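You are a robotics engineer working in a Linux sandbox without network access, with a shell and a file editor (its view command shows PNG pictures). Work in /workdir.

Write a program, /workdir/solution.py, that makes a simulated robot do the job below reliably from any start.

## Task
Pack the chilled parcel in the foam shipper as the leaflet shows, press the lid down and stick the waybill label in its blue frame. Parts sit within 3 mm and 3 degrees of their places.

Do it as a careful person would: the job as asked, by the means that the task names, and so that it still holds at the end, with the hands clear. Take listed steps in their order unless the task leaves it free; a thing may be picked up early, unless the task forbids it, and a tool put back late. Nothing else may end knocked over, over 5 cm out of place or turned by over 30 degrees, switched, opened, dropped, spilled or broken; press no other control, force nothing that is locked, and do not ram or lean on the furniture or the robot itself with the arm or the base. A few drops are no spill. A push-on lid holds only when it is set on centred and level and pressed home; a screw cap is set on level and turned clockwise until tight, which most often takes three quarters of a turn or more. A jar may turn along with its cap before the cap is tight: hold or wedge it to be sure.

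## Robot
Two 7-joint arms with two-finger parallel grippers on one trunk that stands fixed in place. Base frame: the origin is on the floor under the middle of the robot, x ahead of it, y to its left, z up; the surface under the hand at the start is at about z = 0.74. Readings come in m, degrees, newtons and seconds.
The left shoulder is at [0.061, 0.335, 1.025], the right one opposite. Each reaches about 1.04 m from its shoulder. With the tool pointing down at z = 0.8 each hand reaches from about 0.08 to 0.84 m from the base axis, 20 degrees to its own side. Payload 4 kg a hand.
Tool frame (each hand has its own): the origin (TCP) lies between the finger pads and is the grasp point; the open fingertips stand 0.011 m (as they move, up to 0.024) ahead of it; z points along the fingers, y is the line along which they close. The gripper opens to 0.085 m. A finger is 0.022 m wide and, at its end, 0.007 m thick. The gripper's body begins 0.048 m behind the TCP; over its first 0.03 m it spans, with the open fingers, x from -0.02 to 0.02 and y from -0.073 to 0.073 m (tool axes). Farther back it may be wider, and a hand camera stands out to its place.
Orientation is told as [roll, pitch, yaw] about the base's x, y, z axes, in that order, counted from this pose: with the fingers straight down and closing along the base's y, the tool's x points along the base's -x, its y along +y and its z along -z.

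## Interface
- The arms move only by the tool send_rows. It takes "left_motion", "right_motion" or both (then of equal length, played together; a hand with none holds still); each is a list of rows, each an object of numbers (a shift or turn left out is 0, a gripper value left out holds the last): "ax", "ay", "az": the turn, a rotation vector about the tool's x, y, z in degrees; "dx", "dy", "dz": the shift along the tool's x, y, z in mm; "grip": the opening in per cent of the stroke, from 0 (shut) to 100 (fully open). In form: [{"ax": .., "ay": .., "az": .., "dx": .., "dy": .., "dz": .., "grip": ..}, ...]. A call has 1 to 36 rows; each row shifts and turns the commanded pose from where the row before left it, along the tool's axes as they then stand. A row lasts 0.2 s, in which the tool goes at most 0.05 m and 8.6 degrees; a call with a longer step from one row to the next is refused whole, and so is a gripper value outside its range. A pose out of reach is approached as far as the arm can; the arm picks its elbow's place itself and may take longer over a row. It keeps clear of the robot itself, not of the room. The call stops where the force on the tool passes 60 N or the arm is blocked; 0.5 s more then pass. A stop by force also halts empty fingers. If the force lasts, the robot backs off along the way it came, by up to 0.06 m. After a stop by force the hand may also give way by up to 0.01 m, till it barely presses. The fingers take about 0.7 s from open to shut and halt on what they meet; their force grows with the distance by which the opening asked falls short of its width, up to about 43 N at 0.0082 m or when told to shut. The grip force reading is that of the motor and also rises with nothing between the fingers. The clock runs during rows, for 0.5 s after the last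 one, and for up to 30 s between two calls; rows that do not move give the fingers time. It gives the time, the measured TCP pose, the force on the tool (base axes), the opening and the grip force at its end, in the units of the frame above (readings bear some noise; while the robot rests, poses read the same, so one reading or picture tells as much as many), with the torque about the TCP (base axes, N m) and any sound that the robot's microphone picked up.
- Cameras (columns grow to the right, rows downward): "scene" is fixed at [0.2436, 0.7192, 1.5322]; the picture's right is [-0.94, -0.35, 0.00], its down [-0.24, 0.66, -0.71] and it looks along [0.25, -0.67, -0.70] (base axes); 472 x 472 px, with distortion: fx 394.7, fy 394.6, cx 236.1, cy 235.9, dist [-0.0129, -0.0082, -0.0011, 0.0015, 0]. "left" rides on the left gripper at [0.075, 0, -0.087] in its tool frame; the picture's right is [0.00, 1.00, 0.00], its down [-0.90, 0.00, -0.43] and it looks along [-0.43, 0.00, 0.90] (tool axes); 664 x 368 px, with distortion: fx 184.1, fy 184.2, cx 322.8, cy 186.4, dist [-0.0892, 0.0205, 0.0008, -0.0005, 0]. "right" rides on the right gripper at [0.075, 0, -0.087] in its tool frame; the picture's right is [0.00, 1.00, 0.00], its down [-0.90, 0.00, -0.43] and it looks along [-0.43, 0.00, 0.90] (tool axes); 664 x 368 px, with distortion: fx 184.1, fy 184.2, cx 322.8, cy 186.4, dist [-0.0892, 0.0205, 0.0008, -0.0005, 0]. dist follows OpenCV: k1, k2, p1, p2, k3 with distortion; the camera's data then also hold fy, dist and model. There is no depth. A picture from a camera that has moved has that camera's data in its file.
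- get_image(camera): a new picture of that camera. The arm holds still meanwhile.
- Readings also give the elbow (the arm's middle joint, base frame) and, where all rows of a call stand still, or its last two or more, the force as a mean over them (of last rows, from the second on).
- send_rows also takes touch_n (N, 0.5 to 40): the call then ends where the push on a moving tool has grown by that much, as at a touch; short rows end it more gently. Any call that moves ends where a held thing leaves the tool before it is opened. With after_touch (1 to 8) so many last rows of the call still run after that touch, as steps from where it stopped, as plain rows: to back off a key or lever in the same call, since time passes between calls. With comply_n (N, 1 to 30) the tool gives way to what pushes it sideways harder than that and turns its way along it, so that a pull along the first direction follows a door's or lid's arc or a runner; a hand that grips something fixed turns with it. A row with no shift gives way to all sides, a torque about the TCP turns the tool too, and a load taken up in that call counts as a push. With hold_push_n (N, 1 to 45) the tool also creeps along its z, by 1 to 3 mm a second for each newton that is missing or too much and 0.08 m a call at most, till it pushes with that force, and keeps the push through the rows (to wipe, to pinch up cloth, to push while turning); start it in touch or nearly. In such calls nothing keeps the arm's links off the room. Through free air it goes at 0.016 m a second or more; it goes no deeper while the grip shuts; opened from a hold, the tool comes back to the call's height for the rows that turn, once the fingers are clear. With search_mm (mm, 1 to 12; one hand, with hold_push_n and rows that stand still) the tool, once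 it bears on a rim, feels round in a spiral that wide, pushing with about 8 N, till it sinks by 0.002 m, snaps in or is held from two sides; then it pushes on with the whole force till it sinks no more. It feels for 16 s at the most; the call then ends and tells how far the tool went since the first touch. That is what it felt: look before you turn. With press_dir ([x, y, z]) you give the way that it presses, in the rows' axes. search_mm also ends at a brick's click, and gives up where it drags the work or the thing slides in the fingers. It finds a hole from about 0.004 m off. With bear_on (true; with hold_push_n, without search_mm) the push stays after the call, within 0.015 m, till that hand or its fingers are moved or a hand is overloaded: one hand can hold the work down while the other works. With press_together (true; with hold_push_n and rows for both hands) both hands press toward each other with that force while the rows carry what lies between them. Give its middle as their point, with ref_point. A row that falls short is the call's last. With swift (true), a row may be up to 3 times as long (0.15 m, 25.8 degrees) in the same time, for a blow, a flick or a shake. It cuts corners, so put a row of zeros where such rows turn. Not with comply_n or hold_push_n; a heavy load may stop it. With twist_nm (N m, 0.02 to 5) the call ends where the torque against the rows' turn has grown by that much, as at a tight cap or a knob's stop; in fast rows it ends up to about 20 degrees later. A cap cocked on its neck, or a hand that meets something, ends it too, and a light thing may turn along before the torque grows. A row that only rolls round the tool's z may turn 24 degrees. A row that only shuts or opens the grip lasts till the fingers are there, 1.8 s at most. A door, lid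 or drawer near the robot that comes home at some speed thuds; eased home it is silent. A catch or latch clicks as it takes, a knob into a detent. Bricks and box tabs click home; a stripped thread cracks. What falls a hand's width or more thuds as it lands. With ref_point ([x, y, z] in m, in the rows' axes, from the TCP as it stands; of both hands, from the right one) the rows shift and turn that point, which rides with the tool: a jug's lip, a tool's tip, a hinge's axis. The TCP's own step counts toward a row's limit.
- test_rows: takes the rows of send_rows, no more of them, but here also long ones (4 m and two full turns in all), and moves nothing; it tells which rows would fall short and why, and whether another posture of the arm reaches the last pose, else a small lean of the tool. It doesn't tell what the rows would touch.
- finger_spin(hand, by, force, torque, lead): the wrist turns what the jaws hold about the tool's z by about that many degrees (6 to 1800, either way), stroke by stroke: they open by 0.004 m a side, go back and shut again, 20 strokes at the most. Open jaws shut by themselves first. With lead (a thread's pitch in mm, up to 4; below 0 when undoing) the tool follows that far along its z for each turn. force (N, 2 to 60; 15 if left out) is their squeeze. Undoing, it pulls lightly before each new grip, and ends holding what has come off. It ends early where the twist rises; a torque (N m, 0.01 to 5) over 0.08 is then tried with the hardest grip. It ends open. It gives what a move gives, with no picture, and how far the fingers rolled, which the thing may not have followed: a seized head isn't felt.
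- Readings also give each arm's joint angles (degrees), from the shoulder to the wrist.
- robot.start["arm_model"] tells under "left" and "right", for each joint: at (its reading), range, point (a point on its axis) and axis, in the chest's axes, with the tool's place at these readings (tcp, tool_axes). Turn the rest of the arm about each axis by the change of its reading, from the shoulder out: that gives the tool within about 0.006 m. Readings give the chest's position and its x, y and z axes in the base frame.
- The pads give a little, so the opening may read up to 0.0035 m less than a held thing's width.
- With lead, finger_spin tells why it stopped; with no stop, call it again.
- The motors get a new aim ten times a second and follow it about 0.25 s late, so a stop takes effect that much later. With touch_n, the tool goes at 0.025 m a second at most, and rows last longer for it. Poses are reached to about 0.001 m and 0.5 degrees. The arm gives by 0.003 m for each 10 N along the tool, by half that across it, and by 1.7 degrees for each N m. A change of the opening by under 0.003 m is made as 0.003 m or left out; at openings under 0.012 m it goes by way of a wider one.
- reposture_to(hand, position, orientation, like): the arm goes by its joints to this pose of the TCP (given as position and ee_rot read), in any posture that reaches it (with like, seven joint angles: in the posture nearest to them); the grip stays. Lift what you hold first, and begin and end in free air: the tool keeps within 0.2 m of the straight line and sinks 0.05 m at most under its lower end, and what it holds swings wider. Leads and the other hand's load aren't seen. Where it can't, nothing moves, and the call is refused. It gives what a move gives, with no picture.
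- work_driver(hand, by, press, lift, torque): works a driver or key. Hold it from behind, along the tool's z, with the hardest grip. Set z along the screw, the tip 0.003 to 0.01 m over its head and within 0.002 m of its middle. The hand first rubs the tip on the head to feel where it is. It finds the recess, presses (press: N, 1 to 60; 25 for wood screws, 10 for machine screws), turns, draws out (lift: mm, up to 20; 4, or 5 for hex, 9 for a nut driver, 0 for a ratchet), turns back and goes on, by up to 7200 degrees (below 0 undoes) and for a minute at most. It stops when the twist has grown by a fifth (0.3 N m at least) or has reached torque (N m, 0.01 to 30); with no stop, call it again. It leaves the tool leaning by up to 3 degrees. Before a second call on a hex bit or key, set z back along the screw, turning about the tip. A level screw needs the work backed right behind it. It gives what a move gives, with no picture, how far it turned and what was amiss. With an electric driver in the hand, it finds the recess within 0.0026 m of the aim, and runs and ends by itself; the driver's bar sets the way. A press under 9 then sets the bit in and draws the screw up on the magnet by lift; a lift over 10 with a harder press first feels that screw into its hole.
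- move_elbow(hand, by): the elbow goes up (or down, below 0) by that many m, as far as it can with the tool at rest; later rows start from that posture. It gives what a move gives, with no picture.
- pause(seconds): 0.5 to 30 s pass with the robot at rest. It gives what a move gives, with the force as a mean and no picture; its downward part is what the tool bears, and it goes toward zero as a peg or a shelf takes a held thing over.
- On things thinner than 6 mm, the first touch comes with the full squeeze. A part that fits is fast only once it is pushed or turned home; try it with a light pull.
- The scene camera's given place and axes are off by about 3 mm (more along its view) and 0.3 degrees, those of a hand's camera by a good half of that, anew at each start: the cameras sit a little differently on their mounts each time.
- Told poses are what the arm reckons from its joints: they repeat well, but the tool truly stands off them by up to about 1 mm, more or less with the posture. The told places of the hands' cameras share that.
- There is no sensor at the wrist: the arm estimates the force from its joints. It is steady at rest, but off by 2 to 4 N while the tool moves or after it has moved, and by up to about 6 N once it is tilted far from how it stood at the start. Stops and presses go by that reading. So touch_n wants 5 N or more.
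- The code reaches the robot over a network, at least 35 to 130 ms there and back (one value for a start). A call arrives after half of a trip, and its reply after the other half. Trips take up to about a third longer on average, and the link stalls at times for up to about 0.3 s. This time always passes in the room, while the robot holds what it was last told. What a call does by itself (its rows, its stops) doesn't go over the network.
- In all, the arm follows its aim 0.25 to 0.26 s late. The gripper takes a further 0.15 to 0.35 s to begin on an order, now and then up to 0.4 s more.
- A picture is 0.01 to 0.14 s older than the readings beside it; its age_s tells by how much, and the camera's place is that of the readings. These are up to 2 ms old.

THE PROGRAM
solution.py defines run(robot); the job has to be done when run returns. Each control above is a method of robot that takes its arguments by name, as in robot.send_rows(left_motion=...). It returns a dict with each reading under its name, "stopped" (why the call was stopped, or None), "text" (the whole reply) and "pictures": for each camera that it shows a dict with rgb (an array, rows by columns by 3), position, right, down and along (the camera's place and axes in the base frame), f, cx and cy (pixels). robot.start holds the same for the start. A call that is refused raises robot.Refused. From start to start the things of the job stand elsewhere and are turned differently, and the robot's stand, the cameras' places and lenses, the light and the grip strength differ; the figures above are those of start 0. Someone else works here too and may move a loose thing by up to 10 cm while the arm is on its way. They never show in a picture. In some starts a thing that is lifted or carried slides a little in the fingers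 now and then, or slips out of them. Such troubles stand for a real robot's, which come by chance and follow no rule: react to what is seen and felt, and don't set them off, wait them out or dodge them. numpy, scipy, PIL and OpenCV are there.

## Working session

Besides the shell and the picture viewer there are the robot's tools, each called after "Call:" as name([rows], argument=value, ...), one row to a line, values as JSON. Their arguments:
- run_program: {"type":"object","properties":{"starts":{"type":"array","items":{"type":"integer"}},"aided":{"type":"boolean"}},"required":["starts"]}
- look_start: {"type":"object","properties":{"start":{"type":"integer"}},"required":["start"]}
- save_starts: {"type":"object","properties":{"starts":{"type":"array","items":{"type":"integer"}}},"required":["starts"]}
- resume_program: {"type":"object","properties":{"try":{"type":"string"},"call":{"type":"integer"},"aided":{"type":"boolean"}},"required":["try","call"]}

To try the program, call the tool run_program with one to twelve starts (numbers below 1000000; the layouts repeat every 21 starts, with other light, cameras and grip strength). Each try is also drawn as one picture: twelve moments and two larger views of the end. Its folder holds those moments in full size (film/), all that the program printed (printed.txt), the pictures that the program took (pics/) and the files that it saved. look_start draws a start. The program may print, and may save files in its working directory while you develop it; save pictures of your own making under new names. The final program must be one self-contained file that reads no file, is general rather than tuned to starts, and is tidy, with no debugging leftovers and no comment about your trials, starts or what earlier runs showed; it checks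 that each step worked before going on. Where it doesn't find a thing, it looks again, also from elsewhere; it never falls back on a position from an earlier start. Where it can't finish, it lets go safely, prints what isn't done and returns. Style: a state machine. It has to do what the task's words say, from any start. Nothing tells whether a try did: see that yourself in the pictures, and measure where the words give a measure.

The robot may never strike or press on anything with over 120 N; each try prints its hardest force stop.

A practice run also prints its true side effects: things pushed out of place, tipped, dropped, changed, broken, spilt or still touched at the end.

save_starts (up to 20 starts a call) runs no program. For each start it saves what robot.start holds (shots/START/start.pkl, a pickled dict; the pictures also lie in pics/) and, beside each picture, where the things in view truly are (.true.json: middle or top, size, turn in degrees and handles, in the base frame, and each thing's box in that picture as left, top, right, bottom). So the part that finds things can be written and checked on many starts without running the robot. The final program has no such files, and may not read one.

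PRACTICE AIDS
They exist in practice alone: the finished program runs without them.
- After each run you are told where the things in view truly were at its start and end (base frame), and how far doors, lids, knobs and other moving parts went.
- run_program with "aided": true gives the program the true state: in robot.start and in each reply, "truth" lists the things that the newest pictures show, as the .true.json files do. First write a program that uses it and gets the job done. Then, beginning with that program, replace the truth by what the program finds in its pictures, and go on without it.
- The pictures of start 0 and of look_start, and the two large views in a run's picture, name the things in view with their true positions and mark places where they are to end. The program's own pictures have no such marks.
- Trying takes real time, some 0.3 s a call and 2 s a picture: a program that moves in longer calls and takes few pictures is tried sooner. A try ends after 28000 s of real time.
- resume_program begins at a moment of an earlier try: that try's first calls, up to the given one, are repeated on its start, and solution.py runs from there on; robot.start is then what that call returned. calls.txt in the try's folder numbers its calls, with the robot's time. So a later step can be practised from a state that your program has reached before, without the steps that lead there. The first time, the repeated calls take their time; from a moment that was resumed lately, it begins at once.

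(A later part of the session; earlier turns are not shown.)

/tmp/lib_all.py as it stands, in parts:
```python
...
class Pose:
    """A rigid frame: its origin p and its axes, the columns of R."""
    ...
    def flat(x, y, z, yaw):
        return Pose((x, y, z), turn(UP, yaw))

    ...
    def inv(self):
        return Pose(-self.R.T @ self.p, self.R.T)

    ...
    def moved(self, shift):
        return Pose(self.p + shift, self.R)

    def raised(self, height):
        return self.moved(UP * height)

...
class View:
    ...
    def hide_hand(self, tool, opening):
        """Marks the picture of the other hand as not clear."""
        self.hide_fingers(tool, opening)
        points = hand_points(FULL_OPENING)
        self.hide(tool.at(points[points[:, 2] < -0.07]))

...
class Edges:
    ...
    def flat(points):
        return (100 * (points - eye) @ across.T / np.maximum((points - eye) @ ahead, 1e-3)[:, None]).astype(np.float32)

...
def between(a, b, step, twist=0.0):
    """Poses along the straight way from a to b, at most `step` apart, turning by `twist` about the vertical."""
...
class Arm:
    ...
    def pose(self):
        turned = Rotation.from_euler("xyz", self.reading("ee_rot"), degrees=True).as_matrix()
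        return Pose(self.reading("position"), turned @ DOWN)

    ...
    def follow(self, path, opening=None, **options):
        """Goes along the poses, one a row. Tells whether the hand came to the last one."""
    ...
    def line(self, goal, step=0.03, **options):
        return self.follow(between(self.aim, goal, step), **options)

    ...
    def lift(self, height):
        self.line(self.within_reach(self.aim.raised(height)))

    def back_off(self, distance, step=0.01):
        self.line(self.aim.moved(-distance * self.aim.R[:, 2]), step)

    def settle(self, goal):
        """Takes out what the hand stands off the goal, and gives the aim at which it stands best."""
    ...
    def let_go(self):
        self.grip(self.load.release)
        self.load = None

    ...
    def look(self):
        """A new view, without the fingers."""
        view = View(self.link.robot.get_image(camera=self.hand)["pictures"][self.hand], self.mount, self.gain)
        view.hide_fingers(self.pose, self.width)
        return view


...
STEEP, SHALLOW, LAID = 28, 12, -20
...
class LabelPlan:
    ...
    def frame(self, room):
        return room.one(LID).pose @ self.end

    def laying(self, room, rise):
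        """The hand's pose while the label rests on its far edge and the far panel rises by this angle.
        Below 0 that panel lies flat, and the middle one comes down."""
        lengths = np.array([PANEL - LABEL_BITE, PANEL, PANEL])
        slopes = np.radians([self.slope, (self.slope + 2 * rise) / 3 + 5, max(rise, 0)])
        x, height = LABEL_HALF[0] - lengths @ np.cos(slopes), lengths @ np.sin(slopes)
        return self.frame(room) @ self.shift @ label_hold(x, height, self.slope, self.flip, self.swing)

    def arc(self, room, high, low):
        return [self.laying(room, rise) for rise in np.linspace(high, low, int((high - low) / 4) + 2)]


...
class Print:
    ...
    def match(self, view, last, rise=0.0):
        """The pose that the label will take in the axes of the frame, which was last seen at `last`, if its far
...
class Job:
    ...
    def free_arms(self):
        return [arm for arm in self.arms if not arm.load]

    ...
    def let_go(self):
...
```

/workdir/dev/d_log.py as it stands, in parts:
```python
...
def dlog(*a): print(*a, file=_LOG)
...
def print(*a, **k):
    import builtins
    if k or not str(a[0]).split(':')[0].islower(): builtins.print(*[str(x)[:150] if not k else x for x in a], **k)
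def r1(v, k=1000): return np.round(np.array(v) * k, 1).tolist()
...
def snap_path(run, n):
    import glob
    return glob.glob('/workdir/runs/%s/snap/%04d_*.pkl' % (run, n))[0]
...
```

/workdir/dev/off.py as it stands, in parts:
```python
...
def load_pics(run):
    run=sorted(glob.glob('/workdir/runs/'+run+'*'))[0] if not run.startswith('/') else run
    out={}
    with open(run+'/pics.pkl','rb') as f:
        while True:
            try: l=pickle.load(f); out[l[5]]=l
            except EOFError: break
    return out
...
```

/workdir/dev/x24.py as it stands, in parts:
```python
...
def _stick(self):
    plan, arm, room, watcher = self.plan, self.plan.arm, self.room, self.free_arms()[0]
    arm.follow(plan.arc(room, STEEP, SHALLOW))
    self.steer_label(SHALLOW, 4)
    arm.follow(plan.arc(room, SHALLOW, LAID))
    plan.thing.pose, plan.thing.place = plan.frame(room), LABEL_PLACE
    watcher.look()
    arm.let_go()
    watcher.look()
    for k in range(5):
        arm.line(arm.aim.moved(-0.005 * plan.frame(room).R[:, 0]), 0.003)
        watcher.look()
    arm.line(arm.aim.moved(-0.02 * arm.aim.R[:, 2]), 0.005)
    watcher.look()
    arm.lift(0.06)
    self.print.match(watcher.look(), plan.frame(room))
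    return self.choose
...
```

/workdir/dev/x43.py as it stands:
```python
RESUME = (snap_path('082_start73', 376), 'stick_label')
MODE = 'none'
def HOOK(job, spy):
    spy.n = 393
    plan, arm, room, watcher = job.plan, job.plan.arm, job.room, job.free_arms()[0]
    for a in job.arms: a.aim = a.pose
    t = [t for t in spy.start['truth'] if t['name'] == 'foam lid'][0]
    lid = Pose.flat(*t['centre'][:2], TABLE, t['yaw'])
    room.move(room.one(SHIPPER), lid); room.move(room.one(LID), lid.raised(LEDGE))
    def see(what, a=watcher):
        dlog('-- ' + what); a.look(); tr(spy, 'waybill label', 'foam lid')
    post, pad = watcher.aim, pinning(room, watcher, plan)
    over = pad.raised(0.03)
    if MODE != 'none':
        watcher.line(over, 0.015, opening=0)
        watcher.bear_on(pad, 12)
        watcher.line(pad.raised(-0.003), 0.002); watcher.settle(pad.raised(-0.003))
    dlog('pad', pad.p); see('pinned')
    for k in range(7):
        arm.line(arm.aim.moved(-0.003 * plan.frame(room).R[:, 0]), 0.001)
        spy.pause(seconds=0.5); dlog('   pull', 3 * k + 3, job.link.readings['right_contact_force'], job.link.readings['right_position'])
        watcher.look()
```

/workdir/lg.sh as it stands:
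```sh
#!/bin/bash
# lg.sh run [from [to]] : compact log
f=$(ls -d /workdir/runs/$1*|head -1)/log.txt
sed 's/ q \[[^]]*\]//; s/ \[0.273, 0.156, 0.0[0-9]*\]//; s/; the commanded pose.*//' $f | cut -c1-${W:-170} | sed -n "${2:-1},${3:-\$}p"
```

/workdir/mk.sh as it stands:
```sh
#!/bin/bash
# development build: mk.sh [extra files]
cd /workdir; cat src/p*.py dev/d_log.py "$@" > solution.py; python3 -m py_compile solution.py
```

```bash
cd /workdir && W=150 ./lg.sh 091 | grep -v "pause\|truth"
```

```text
pad [ 0.37639878 -0.08272191  0.87604765]
-- pinned
  #394 pic left | label-lid [9.2, 0.9, 41.0] yaw 0.0 tilt 7 z [0.85, 0.893] lid tilt 0 | lid true-believed [0.0, 0.0, -0.0]
  #395 t588.0 send_ r n5 [0.4751, -0.0709, 0.8987] F [-4.3, -2.1, 0.5] w 0.0004 27.4 
   pull 3 [-4.3, -2.1, 0.5] [0.4751, -0.0709, 0.8987]
  #397 pic left | label-lid [9.1, -0.1, 41.0] yaw 0.0 tilt 7 z [0.85, 0.893] lid tilt 0 | lid true-believed [2.0, 0.0, -0.0]
  #398 t590.8 send_ r n5 [0.4772, -0.0705, 0.8982] F [-5.0, -0.2, 0.0] w 0.0004 27.1 
   pull 6 [-5.0, -0.2, 0.0] [0.4772, -0.0705, 0.8982]
  #400 pic left | label-lid [8.1, 0.0, 40.0] yaw 0.0 tilt 6 z [0.85, 0.893] lid tilt 0 | lid true-believed [3.0, 0.0, -0.0]
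  #401 t593.6 send_ r n5 [0.4799, -0.0704, 0.8979] F [-5.8, -0.4, -0.7] w 0.0004 27.6 
   pull 9 [-5.8, -0.4, -0.7] [0.4799, -0.0704, 0.8979]
  #403 pic left | label-lid [8.1, 0.0, 40.0] yaw 0.0 tilt 6 z [0.85, 0.892] lid tilt 0 | lid true-believed [6.0, 0.0, -0.0]
  #404 t596.4 send_ r n5 [0.4833, -0.0696, 0.8989] F [-2.4, 0.9, -0.2] w 0.0004 27.6 
   pull 12 [-2.4, 0.9, -0.2] [0.4833, -0.0696, 0.8989]
  #406 pic left | label-lid [8.1, 0.0, 41.0] yaw 0.0 tilt 6 z [0.85, 0.893] lid tilt 0 | lid true-believed [9.0, 1.0, -0.0]
  #407 t599.2 send_ r n5 [0.4874, -0.0693, 0.8992] F [-0.5, 0.9, -1.5] w 0.0004 27.4 
   pull 15 [-0.5, 0.9, -1.5] [0.4874, -0.0693, 0.8992]
  #409 pic left | label-lid [8.1, 0.0, 40.0] yaw 0.0 tilt 2 z [0.854, 0.894] lid tilt 1 | lid true-believed [13.0, 1.0, 3.0]
  #410 t602.0 send_ r n5 [0.4897, -0.0689, 0.8986] F [-0.4, -0.2, 1.3] w 0.0004 26.9 
   pull 18 [-0.4, -0.2, 1.3] [0.4897, -0.0689, 0.8986]
  #412 pic left | label-lid [7.1, 0.1, 39.0] yaw 0.0 tilt 1 z [0.855, 0.893] lid tilt 2 | lid true-believed [15.0, 2.0, 4.0]
  #413 t604.8 send_ r n5 [0.4931, -0.0691, 0.8989] F [-0.2, 0.4, -0.9] w 0.0004 27.8 
   pull 21 [-0.2, 0.4, -0.9] [0.4931, -0.0691, 0.8989]
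  #415 pic left | label-lid [8.2, 1.0, 39.0] yaw 0.0 tilt 1 z [0.855, 0.894] lid tilt 2 | lid true-believed [19.0, 2.0, 4.0]
== end t604.8
```

```bash
cd /workdir && python3 - <<'E'
s=open('dev/x43.py').read()
i=s.index("    if MODE != 'none':"); j=s.index("    dlog('pad'")
s=s[:i]+'''    watcher.line(over, 0.015, opening=0)
    arm.line(arm.aim.raised(-0.004), 0.002)
    watcher.follow(between(over, pad.raised(0.003), 0.008) + between(pad.raised(0.003), pad.raised(-0.004), 0.002)); watcher.settle(pad.raised(-0.004))
'''+s[j:]
s=s.replace("range(7)","range(5)")
open('dev/x43.py','w').write(s)
E
./mk.sh dev/x43.py
```

```text
(no output)
```

Call:
resume_program(try="087_start115", call=393, aided=true)

```text
start 115: the program ran to its end; ended at 608 s after 20 calls; force stops 0; side effects: cold label is still touched; picture: runs/092_start115/film.png
truly, at the start (base frame, m): foam shipper middle [0.421, -0.077, 0.771], turned 6.0 degrees; long divider middle [0.763, -0.07, 0.767], turned -90.0 degrees; short divider middle [0.725, -0.07, 0.767], turned -90.0 degrees; short divider middle [0.687, -0.07, 0.767], turned -90.0 degrees; chilli sauce bottle middle [0.604, -0.312, 0.779], turned 128.0 degrees; honey bottle middle [0.357, -0.409, 0.779], turned 121.0 degrees; chilli sauce bottle middle [0.427, -0.305, 0.779], turned 159.0 degrees; chilli sauce bottle middle [0.733, -0.433, 0.779], turned 6.0 degrees; honey bottle middle [0.553, -0.475, 0.779], turned -26.0 degrees; chilli sauce bottle middle [0.623, -0.088, 0.779], turned 74.0 degrees; ice brick middle [0.731, 0.309, 0.774], turned -114.0 degrees; ice brick middle [0.405, 0.085, 0.774], turned -119.0 degrees; ice brick middle [0.884, 0.272, 0.774], turned -55.0 degrees; ice brick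 middle [0.542, 0.303, 0.774], turned -142.0 degrees; foam lid middle [0.622, 0.157, 0.777], turned 4.0 degrees; waybill label middle [0.74, -0.308, 0.815], turned -92.0 degrees
truly, at the end (base frame, m): foam shipper middle [0.424, -0.078, 0.771], turned 7.0 degrees; foam lid middle [0.425, -0.077, 0.829], turned 7.0 degrees; waybill label middle [0.428, -0.077, 0.867], turned 97.0 degrees; label feeder middle [0.758, -0.309, 0.777], turned -92.0 degrees; leaflet middle [0.888, -0.015, 0.873], turned -88.0 degrees
```

```bash
cd /workdir && W=150 ./lg.sh 092 | grep -v "pause\|truth\|pull"; cd dev; python3 - <<'E'
from off import *
rows=[]
for run in ('090_start115','091_start115','092_start115'):
    P=load_pics(run); ns=sorted(P); ns=[ns[0],ns[2],ns[4],ns[5]]
    y0,x0=(0,190) if run[2]=='1' else (30,190)
    r=[cv2.resize(P[n][2]['rgb'][y0:y0+230,x0:x0+270,::-1],None,fx=1.5,fy=1.5,interpolation=cv2.INTER_CUBIC) for n in ns]
    for im,n in zip(r,ns): cv2.putText(im,f'{run[:3]} #{n}',(3,14),0,0.5,(0,255,255))
    rows.append(np.hstack(r))
cv2.imwrite('/workdir/v/pin.png',np.vstack(rows))
E
```

```text
  #394 t588.9 send_ l n10 [0.3766, -0.0837, 0.9063] F [-2.4, 0.4, 0.5] w 0.0 27.4 
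  #395 t590.3 send_ r n4 [0.4731, -0.0709, 0.8955] F [0.6, 0.4, 0.0] w 0.0004 27.3 
  #396 t592.7 send_ l n9 [0.376, -0.0839, 0.8737] F [-1.9, -0.8, 4.1] w 0.0 25.3 
  #397 t593.7 send_ l n2 [0.3767, -0.0828, 0.8724] F [-2.3, -1.0, 4.6] w 0.0 25.3 
pad [ 0.37639878 -0.08272191  0.87604765]
-- pinned
  #398 pic left | label-lid [8.1, 0.0, 39.0] yaw 0.0 tilt 10 z [0.846, 0.89] lid tilt 0 | lid true-believed [0.0, 0.0, -2.0]
  #399 t595.4 send_ r n5 [0.4752, -0.0712, 0.8948] F [-2.0, 1.6, -1.7] w 0.0004 27.2 
  #401 pic left | label-lid [8.2, 1.0, 38.0] yaw 0.0 tilt 9 z [0.846, 0.889] lid tilt 0 | lid true-believed [1.0, 0.0, -2.0]
  #402 t598.2 send_ r n5 [0.4784, -0.0708, 0.8947] F [-1.3, -1.3, -3.4] w 0.0004 27.6 
  #404 pic left | label-lid [5.1, 0.4, 38.0] yaw 0.0 tilt 10 z [0.846, 0.889] lid tilt 0 | lid true-believed [2.0, 0.0, -2.0]
  #405 t601.0 send_ r n5 [0.4812, -0.0701, 0.8942] F [-3.7, 0.7, -0.3] w 0.0004 27.5 
  #407 pic left | label-lid [3.1, 0.6, 38.0] yaw 0.0 tilt 9 z [0.846, 0.889] lid tilt 0 | lid true-believed [2.0, 0.0, -2.0]
  #408 t603.8 send_ r n5 [0.4846, -0.0694, 0.8948] F [-2.7, -0.6, -1.9] w 0.0004 27.6 
  #410 pic left | label-lid [-1.0, 0.1, 38.0] yaw 0.0 tilt 9 z [0.846, 0.889] lid tilt 0 | lid true-believed [2.0, 0.0, -2.0]
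  #411 t606.7 send_ r n5 [0.4873, -0.0699, 0.8946] F [-1.7, 1.3, 0.0] w 0.0004 27.4 
  #413 pic left | label-lid [-3.0, 0.4, 38.0] yaw 0.0 tilt 10 z [0.846, 0.889] lid tilt 0 | lid true-believed [2.0, 0.0, -2.0]
== end t606.7
```

View /workdir/v/pin.png

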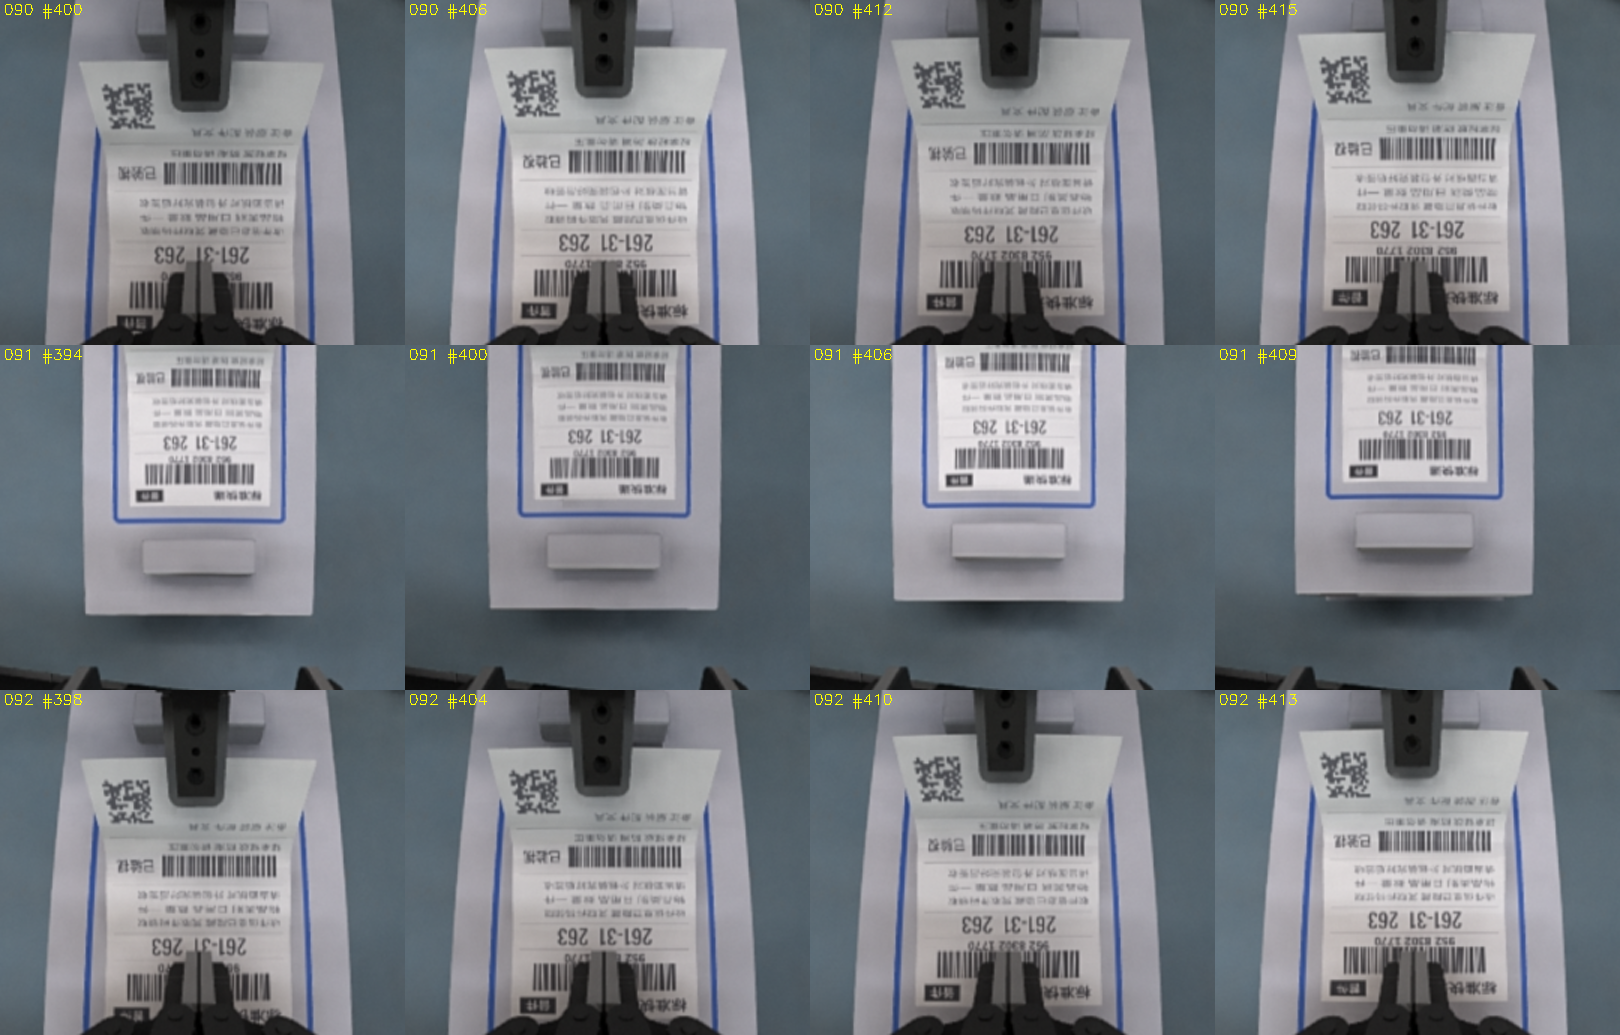

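```bash
cd /workdir && cat > dev/x44.py <<'E'
RESUME = (snap_path('082_start72', 343), 'stick_label')
def HOOK(job, spy):
    spy.n = 347
    plan, arm, room, watcher = job.plan, job.plan.arm, job.room, job.free_arms()[0]
    plan.shift = Pose.flat(-0.0010, -0.0009, 0, -0.3).inv() @ plan.shift
    arm.aim = plan.laying(room, SHALLOW)
    dlog('slope', plan.slope, 'aim-pose', r1(arm.aim.p - arm.pose.p))
    def see(what):
        dlog('-- ' + what); v = watcher.look(); v.hide_hand(arm.pose, arm.width); job.print.match(v, plan.frame(room))
    arm.follow(plan.arc(room, SHALLOW, LAID))
    arm.let_go()
    arm.line(arm.aim.moved(-0.026 * plan.frame(room).R[:, 0]), 0.0015); see('draw')
    arm.back_off(0.02, 0.005)
    arm.lift(0.06); see('lift')
E
./mk.sh dev/x44.py
```

```text
(no output)
```

Call:
resume_program(try="082_start72", call=347, aided=true)

```text
start 72: the program ran to its end; ended at 535 s after 7 calls; force stops 0; side effects: none; picture: runs/093_start72/film.png
truly, at the start (base frame, m): foam shipper middle [0.397, -0.002, 0.771], turned 4.0 degrees; long divider middle [0.763, -0.02, 0.767], turned -90.0 degrees; short divider middle [0.725, -0.02, 0.767], turned -90.0 degrees; short divider middle [0.687, -0.02, 0.767], turned -90.0 degrees; chilli sauce bottle middle [0.34, -0.158, 0.779], turned 86.0 degrees; honey bottle middle [0.607, -0.15, 0.779], turned -146.0 degrees; chilli sauce bottle middle [0.609, -0.4, 0.779], turned -125.0 degrees; chilli sauce bottle middle [0.46, -0.381, 0.779], turned -177.0 degrees; honey bottle middle [0.512, -0.234, 0.779], turned 153.0 degrees; chilli sauce bottle middle [0.459, -0.143, 0.779], turned -68.0 degrees; ice brick middle [0.385, 0.226, 0.774], turned 61.0 degrees; ice brick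 middle [0.713, 0.382, 0.774], turned -1.0 degrees; ice brick middle [0.646, 0.362, 0.774], turned -121.0 degrees; ice brick middle [0.848, 0.337, 0.774], turned -26.0 degrees; foam lid middle [0.603, 0.227, 0.777], turned -8.0 degrees; waybill label middle [0.731, -0.292, 0.815], turned -89.0 degrees
truly, at the end (base frame, m): foam shipper middle [0.398, -0.002, 0.771], turned 4.0 degrees; foam lid middle [0.398, -0.001, 0.831], turned 4.0 degrees; waybill label middle [0.399, -0.002, 0.85], turned 93.0 degrees; leaflet middle [0.882, 0.019, 0.873], turned -89.0 degrees; label feeder middle [0.749, -0.292, 0.777], turned -89.0 degrees
```

```bash
cd /workdir && W=150 ./lg.sh 093
```

```text
slope 56 aim-pose [-0.1, -0.2, 0.4]
  #348 t525.1 send_ r n11 [0.4476, 0.0004, 0.8974] F [2.2, 1.6, 2.6] w 0.0003 35.8 
  #349 t526.2 send_ r n1 [0.4476, 0.0004, 0.8975] F [1.9, 1.9, 1.9] w 0.0119 0.1 
  #350 t530.7 send_ r n19 [0.4732, 0.0027, 0.8981] F [1.0, 0.7, 1.2] w 0.0119 0.1 
-- draw
  #351 pic left | label-lid [-0.9, 1.1, 19.0] yaw -1.0 tilt 0 z [0.85, 0.85] lid tilt 0 | lid true-believed [1.4, -0.2, -0.0]
     fit[sight_frame] share 0.90 n129 shift [2.1, -0.5, 0.0] turn 0.1
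     match [-0.2, -0.4, -0.0, 0.0] 0.89
  #352 t532.9 send_ r n6 [0.4843, 0.0031, 0.9148] F [1.4, 1.9, 1.2] w 0.0119 0.0 
  #353 t535.2 send_ r n3 [0.4841, 0.0028, 0.9586] F [1.4, 2.4, 1.2] w 0.0119 0.0 right hand out of reach, approached as far as the arm can: row 2 (row
-- lift
  #354 pic left | label-lid [-0.9, 1.1, 19.0] yaw -1.0 tilt 0 z [0.85, 0.85] lid tilt 0 | lid true-believed [1.4, -0.2, -0.0]
     fit[sight_frame] share 0.90 n129 shift [2.1, -0.5, 0.0] turn 0.1
     match [-0.2, -0.1, -0.2, -0.1] 0.89
== end t535.2
```

```bash
cd /workdir && cat > dev/x44.py <<'E'
RESUME = (snap_path('082_start72', 343), 'stick_label')
def HOOK(job, spy):
    spy.n = 349
    plan, arm, room, watcher = job.plan, job.plan.arm, job.room, job.free_arms()[0]
    arm.aim = arm.pose
    def see(what):
        dlog('-- ' + what); v = watcher.look(); v.hide_hand(arm.pose, arm.width); job.print.match(v, plan.frame(room))
    see('open')
    for k in range(6):
        arm.line(arm.aim.moved(-0.0045 * plan.frame(room).R[:, 0]), 0.0015); see('draw')
    arm.back_off(0.02, 0.005)
    arm.lift(0.06); see('lift')
E
./mk.sh dev/x44.py
```

```text
(no output)
```

Call:
resume_program(try="082_start72", call=349, aided=true)

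```text
start 72: the program ran to its end; ended at 543 s after 16 calls; force stops 0; side effects: cold label is still touched; picture: runs/094_start72/film.png
truly, at the start (base frame, m): foam shipper middle [0.397, -0.002, 0.771], turned 4.0 degrees; long divider middle [0.763, -0.02, 0.767], turned -90.0 degrees; short divider middle [0.725, -0.02, 0.767], turned -90.0 degrees; short divider middle [0.687, -0.02, 0.767], turned -90.0 degrees; chilli sauce bottle middle [0.34, -0.158, 0.779], turned 86.0 degrees; honey bottle middle [0.607, -0.15, 0.779], turned -146.0 degrees; chilli sauce bottle middle [0.609, -0.4, 0.779], turned -125.0 degrees; chilli sauce bottle middle [0.46, -0.381, 0.779], turned -177.0 degrees; honey bottle middle [0.512, -0.234, 0.779], turned 153.0 degrees; chilli sauce bottle middle [0.459, -0.143, 0.779], turned -68.0 degrees; ice brick middle [0.385, 0.226, 0.774], turned 61.0 degrees; ice brick middle [0.713, 0.382, 0.774], turned -1.0 degrees; ice brick middle [0.646, 0.362, 0.774], turned -121.0 degrees; ice brick middle [0.848, 0.337, 0.774], turned -26.0 degrees; foam lid middle [0.603, 0.227, 0.777], turned -8.0 degrees; waybill label middle [0.731, -0.292, 0.815], turned -89.0 degrees
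truly, at the end (base frame, m): foam shipper middle [0.398, -0.002, 0.771], turned 4.0 degrees; foam lid middle [0.398, -0.001, 0.831], turned 4.0 degrees; waybill label middle [0.445, 0.004, 0.9], turned 91.0 degrees; leaflet middle [0.882, 0.019, 0.873], turned -89.0 degrees; label feeder middle [0.749, -0.292, 0.777], turned -89.0 degrees
```

```bash
cd /workdir && W=130 ./lg.sh 094 | grep -v "fit\["; cd dev; python3 - <<'E'
from off import *
P=load_pics('094_start72')
ims=[cv2.resize(P[n][2]['rgb'][30:160,170:370,::-1],None,fx=2.3,fy=2.3,interpolation=cv2.INTER_CUBIC) for n in sorted(P)]
cv2.imwrite('/workdir/v/z2.png',np.vstack([np.hstack(ims[:4]),np.hstack(ims[4:8])]))
E
```

```text
-- open
  #350 pic left | label-lid [7.0, -0.5, 38.0] yaw -1.0 tilt 6 z [0.85, 0.889] lid tilt 0 | lid true-believed [1.4, -1.2, -0.0]
     match [-0.5, -0.4, 0.0, 1.8] 0.89
  #351 t528.5 send_ r n5 [0.452, 0.001, 0.8983] F [1.1, 0.8, 2.0] w 0.0119 0.1 
-- draw
  #352 pic left | label-lid [5.1, 0.7, 38.0] yaw 0.0 tilt 13 z [0.85, 0.889] lid tilt 0 | lid true-believed [1.4, -0.2, -0.0]
     match [-0.3, -0.4, -0.2, 1.7] 0.91
  #353 t530.4 send_ r n5 [0.4561, 0.0013, 0.8978] F [0.9, 1.2, 1.1] w 0.0119 0.1 
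-- draw
  #354 pic left | label-lid [2.1, 0.9, 38.0] yaw -1.0 tilt 18 z [0.85, 0.889] lid tilt 0 | lid true-believed [1.4, -0.2, -0.0]
     match [-1.2, 0.5, -0.7, 4.0] 0.88
  #355 t532.4 send_ r n5 [0.46, 0.0014, 0.8979] F [1.2, 0.6, 1.0] w 0.0119 0.1 
-- draw
  #356 pic left | label-lid [-2.0, 0.1, 38.0] yaw -1.0 tilt 18 z [0.85, 0.889] lid tilt 0 | lid true-believed [1.4, -0.2, -0.0]
     match [-5.2, -0.2, -0.4, 4.4] 0.88
  #357 t534.4 send_ r n5 [0.4649, 0.0013, 0.8981] F [0.3, 1.1, 1.2] w 0.0119 0.0 
-- draw
  #358 pic left | label-lid [-7.0, 0.5, 38.0] yaw -1.0 tilt 18 z [0.85, 0.889] lid tilt 0 | lid true-believed [1.4, -0.2, -0.0]
     match [-9.9, -0.3, -0.8, 5.3] 0.89
  #359 t536.3 send_ r n5 [0.4688, 0.0017, 0.8981] F [0.9, 0.7, 1.7] w 0.0119 0.0 
-- draw
  #360 pic left | label-lid [-11.0, -0.2, 38.0] yaw -1.0 tilt 18 z [0.85, 0.889] lid tilt 0 | lid true-believed [1.4, -0.2, -0.0]
     match [-14.1, -0.7, -0.9, 4.7] 0.89
  #361 t538.3 send_ r n5 [0.4736, 0.0021, 0.8977] F [1.5, 0.8, 1.9] w 0.0119 0.0 
-- draw
  #362 pic left | label-lid [-15.0, 0.0, 38.0] yaw -1.0 tilt 17 z [0.85, 0.889] lid tilt 0 | lid true-believed [1.4, -0.2, -0.0]
     match [-18.1, -1.2, -1.0, 6.2] 0.89
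  #363 t540.2 send_ r n5 [0.4842, 0.0035, 0.9145] F [1.6, 1.2, 2.3] w 0.0119 0.0 
  #364 t542.6 send_ r n3 [0.4852, 0.0028, 0.9594] F [1.6, 1.0, 1.1] w 0.0119 0.0 right hand out of reach, approached as far as the
-- lift
  #365 pic left | label-lid [-47.2, -1.7, 69.0] yaw -3.0 tilt 52 z [0.85, 0.95] lid tilt 0 | lid true-believed [1.4, -0.2, -0.0]
     match [2.2, -4.0, 5.2, 2.6] 0.24
== end t542.6
```

View /workdir/v/z2.png

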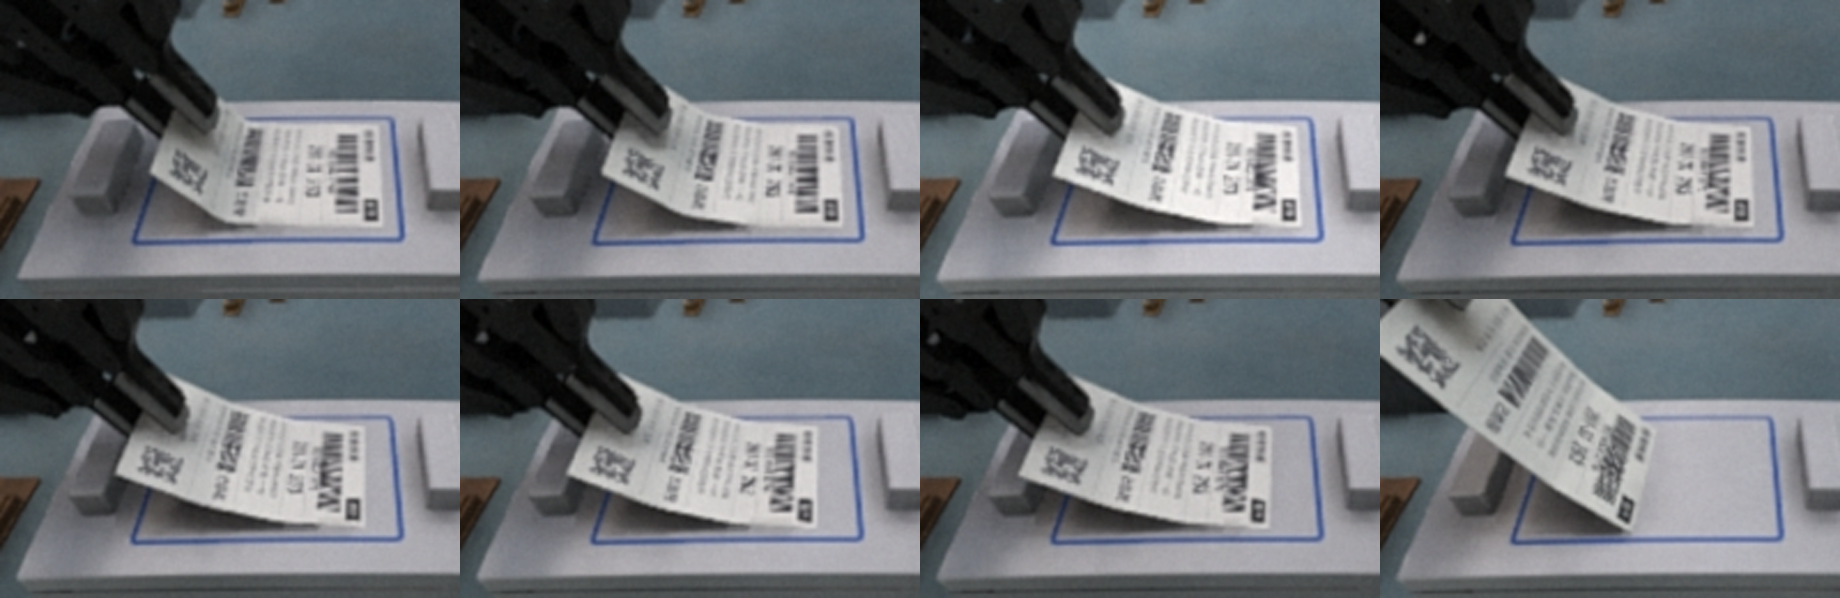

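```bash
cd /workdir; wc -l src/*.py; cat src/p65_label.py
```

```text
    16 src/p00_head.py
    13 src/p05_const.py
    92 src/p10_geom.py
    79 src/p20_kin.py
    52 src/p25_hand.py
   120 src/p30_view.py
   197 src/p35_fit.py
   146 src/p40_kinds.py
   107 src/p45_room.py
   263 src/p50_arm.py
   240 src/p60_plan.py
   150 src/p65_label.py
   107 src/p68_find.py
   324 src/p69_fallen.py
   588 src/p70_job.py
  2494 total


# ---------------------------------------------------------------- handling the label

LABEL_BITE = 0.018                      # how far the fingers reach over the label's short edge
LABEL_OPENING = 0.028
LABEL_FELT = 0.00015                    # shut fingers read more than this with the label between them
PANEL = 2 * LABEL_HALF[0] / 3           # the label bends much like three stiff panels on springy hinges
FAR_EDGE, FAR_PANEL = Pose((LABEL_HALF[0], 0, 0)), (LABEL_HALF[0] - PANEL / 2, 0, 0)
# The far panel's rise in degrees while it is steered, while it is checked, and once the glue has taken.
STEEP, SHALLOW, LAID = 28, 12, -20
# How a hand may stand to watch the label: its distance, height and pitch.
STANCES = ((0.10, 0.06, 35), (0.14, 0.06, 43), (0.19, 0.06, 53), (0.15, 0.10, 35), (0.12, 0.08, 20), (0.16, 0.07, 25))


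def label_hold(x, height, slope, flip, swing):
    """A hand that holds a sheet by its faces, in the axes of the label or its frame: the fingertips are at x and
    `height`, and the pads slope down along x. `flip` tells the camera's side; `swing` turns the pads in their plane."""
    axes = hand_axes(90 * flip, 0, flip * (90 - slope)) @ turn((0, 1, 0), swing)
    return Pose(np.array([x, 0, height]) - tip_ahead(0) * axes[:, 2], axes)


class LabelPlan:
    """The label's move: the arm, its pinch on the feeder, and the end of the frame from which it is laid."""

    def __init__(self, arm, thing, flip, swing, pinch_slope, end, slope):
        self.arm, self.thing, self.flip, self.swing, self.slope = arm, thing, flip, swing, slope
        self.pinch = label_hold(LABEL_BITE - LABEL_HALF[0], 0, pinch_slope, flip, swing)
        self.end, self.hanging = Pose.flat(0, 0, LID_TOP, end), 44 + slope / 2
        self.shift, self.release, self.tries = Pose(), 0.012, 0

    def pick(self):
        return self.thing.pose @ self.pinch

    def turn_back(self, room):
        return self.pick()

    def outline(self):
        """Where the label's far end may hang, in tool axes."""
        down = -label_hold(0, 0, self.slope, self.flip, self.swing).R[2]
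        return (tip_ahead(0) + 3 * PANEL - LABEL_BITE) * np.array([UP, down])

    def frame(self, room):
        return room.one(LID).pose @ self.end

    def laying(self, room, rise):
        """The hand's pose while the label rests on its far edge and the far panel rises by this angle.
        Below 0 that panel lies flat, and the middle one comes down."""
        lengths = np.array([PANEL - LABEL_BITE, PANEL, PANEL])
        slopes = np.radians([self.slope, (self.slope + 2 * rise) / 3 + 5, max(rise, 0)])
        x, height = LABEL_HALF[0] - lengths @ np.cos(slopes), lengths @ np.sin(slopes)
        return self.frame(room) @ self.shift @ label_hold(x, height, self.slope, self.flip, self.swing)

    def arc(self, room, high, low):
        return [self.laying(room, rise) for rise in np.linspace(high, low, int((high - low) / 4) + 2)]


def label_plan(room, arms):
    """The easiest way to take the label to its frame that the other arm can watch, or None."""
    label, options = room.one(LABEL), []
    for (arm, watcher), flip, swing in itertools.product((arms, arms[::-1]), SIDES, (0, 12, -12, 24, -24, 36, -36)):
        pinches, back = [], -0.03 * label.pose.R[:, 0]
        for slope in (15, 25, 35, 45):
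            tool = LabelPlan(arm, label, flip, swing, slope, 0, 44).pick()
            cost = sum(effort(room, arm, pose, LABEL_OPENING, label) for pose in (tool, tool.moved(back)))
            pinches.append((cost / 2 + (slope / 15) ** 2 + abs(swing) / 2, slope))
        pinch_cost, pinch_slope = min(pinches)
        for end, slope in itertools.product((0, 180), range(44, 81, 6)):
            plan = LabelPlan(arm, label, flip, swing, pinch_slope, end, slope)
            cost = sum(effort(room, arm, plan.laying(room, rise), plan.release, label) for rise in (plan.hanging, LAID))
            options.append((pinch_cost + cost / 2 + slope / 4, plan, watcher))
    return next((plan for cost, plan, watcher in sorted(options, key=first)
                 if np.isfinite(cost) and len(lookouts(room, watcher, plan)) > 2), None)


def lookouts(room, arm, plan):
    """Poses from which the arm sees the label's far panel, clear of the arm that lays it, the best first."""
    frame, options = plan.frame(room), []
    sweep = plan.arc(room, plan.hanging + 20, LAID)[::-6] + [plan.arm.aim]
    bodies = [plan.arm.body(pose, plan.release) for pose in sweep]
    for side, (distance, height, pitch) in itertools.product(range(75, 286, 15), STANCES):
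        post = frame @ Pose(FAR_PANEL - distance * heading(side) + height * UP, hand_axes(side, pitch))
        cost = 50 * (distance + height) + abs(side - 180) / 30 + effort(room, arm, post, FULL_OPENING, None)
        if np.isfinite(cost):
            options.append((cost + arm.crowding(post, FULL_OPENING, bodies), post))
    return [post for cost, post in sorted(options, key=first) if np.isfinite(cost)]


def pinning(room, arm, plan):
    """The pose at which the arm's fingertips hold the label's far panel down, clear of the other arm; or None."""
    frame, bodies, options = plan.frame(room), [plan.arm.body(plan.arm.aim, plan.release)], [(np.inf, None)]
    for side, pitch in itertools.product(range(60, 301, 15), (0, 10, 20, 32)):
        pad = fingertips(frame.at(FAR_PANEL), hand_axes(frame.yaw + side, pitch))
        cost = pitch / 4 + arm.aim.angle_to(pad) / 10 + effort(room, arm, pad.raised(0.005), 0.0, plan.thing)
        if np.isfinite(cost):
            options.append((cost + 2 * arm.crowding(pad, 0.0, bodies), pad))
    return min(options, key=first)[1]


def sight_frame(view, last):
    """The pose of the blue frame, from its far end in this view; None if it isn't about where it was."""
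    edges = [line.only(line.points[:, 0] > 0.03) for line in frame_lines(0.0, pitch=0.003)]
    fit = Fit(lambda eye: edges, last, [view], reaches=(7, 4, 2, 2))
    return fit.pose if fit.good() and apart(fit.pose, last) < 0.008 else None


def shows_paper(view, pose):
    """Tells whether this view shows paper where a label at this pose would lie."""
    points = pose.at([(x, y, 0) for x in np.linspace(-0.03, 0.05, 9) for y in np.linspace(-0.03, 0.03, 7)])
    seen = view.sees(points)
    return view.sample(view.plane("is paper"), view.project(points))[seen].sum() > 0.4 * seen.sum()


def ink(view, pose, half):
    """The print on a flat patch, one value a millimetre: how much darker it is than its paper."""
    xs, ys = (np.arange(-round(1000 * h), round(1000 * h) + 1) / 1000 for h in half)
    uv = view.project(pose.at(np.stack(np.meshgrid(xs, ys, [0.0], indexing="ij"), -1)[:, :, 0]))
    light = cv2.GaussianBlur(view.sample(np.ascontiguousarray(view.rgb[..., 2]), uv), (0, 0), 1.0) + 1
    paper = cv2.morphologyEx(light, cv2.MORPH_CLOSE, np.ones((17, 17)))
    return (1 - light / paper) * cv2.erode(view.sample(view.clear, uv), np.ones((5, 5)))


class Print:
    """The print on the label's far panel, as a view shows it on the label at a known pose."""

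    HALF = np.array([PANEL / 2, LABEL_HALF[1]]) - 0.002

    def __init__(self, view, pose):
        self.ink = ink(view, pose @ Pose(FAR_PANEL), self.HALF)

    def match(self, view, last, rise=0.0):
        """The pose that the label will take in the axes of the frame, which was last seen at `last`, if its far
        panel is let down from about this rise. None if the view doesn't show both."""
        frame = sight_frame(view, last)
        if not frame:
            return None

        def scores(x, y, yaw, rise, reach=0.0):
            edge = frame @ Pose.flat(x / 1000, y / 1000, 0, yaw) @ FAR_EDGE @ Pose(R=turn((0, 1, 0), rise))
            seen = ink(view, edge @ Pose((-PANEL / 2, 0, 0)), self.HALF + (0, reach))
            return cv2.matchTemplate(seen, self.ink, cv2.TM_CCOEFF_NORMED)[0]

        grid = list(itertools.product(range(-27, 28, 3), range(-15, 16, 5)))
        rough = np.array([scores(x, 0, yaw, rise, 0.03) for x, yaw in grid])
        node, y = np.unravel_index(rough.argmax(), rough.shape)
        start = np.array([grid[node][0], y - 30, grid[node][1], rise])
        simplex = start + np.vstack([np.zeros(4), np.diag([1.5, 1, 2, 5])])
        best = optimize.minimize(lambda x: -scores(*x)[0], start, method="Nelder-Mead",
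                                 options={"initial_simplex": simplex, "xatol": 0.05})
        return Pose.flat(*best.x[:2] / 1000, 0, best.x[2]) if best.fun < -0.7 else None
```

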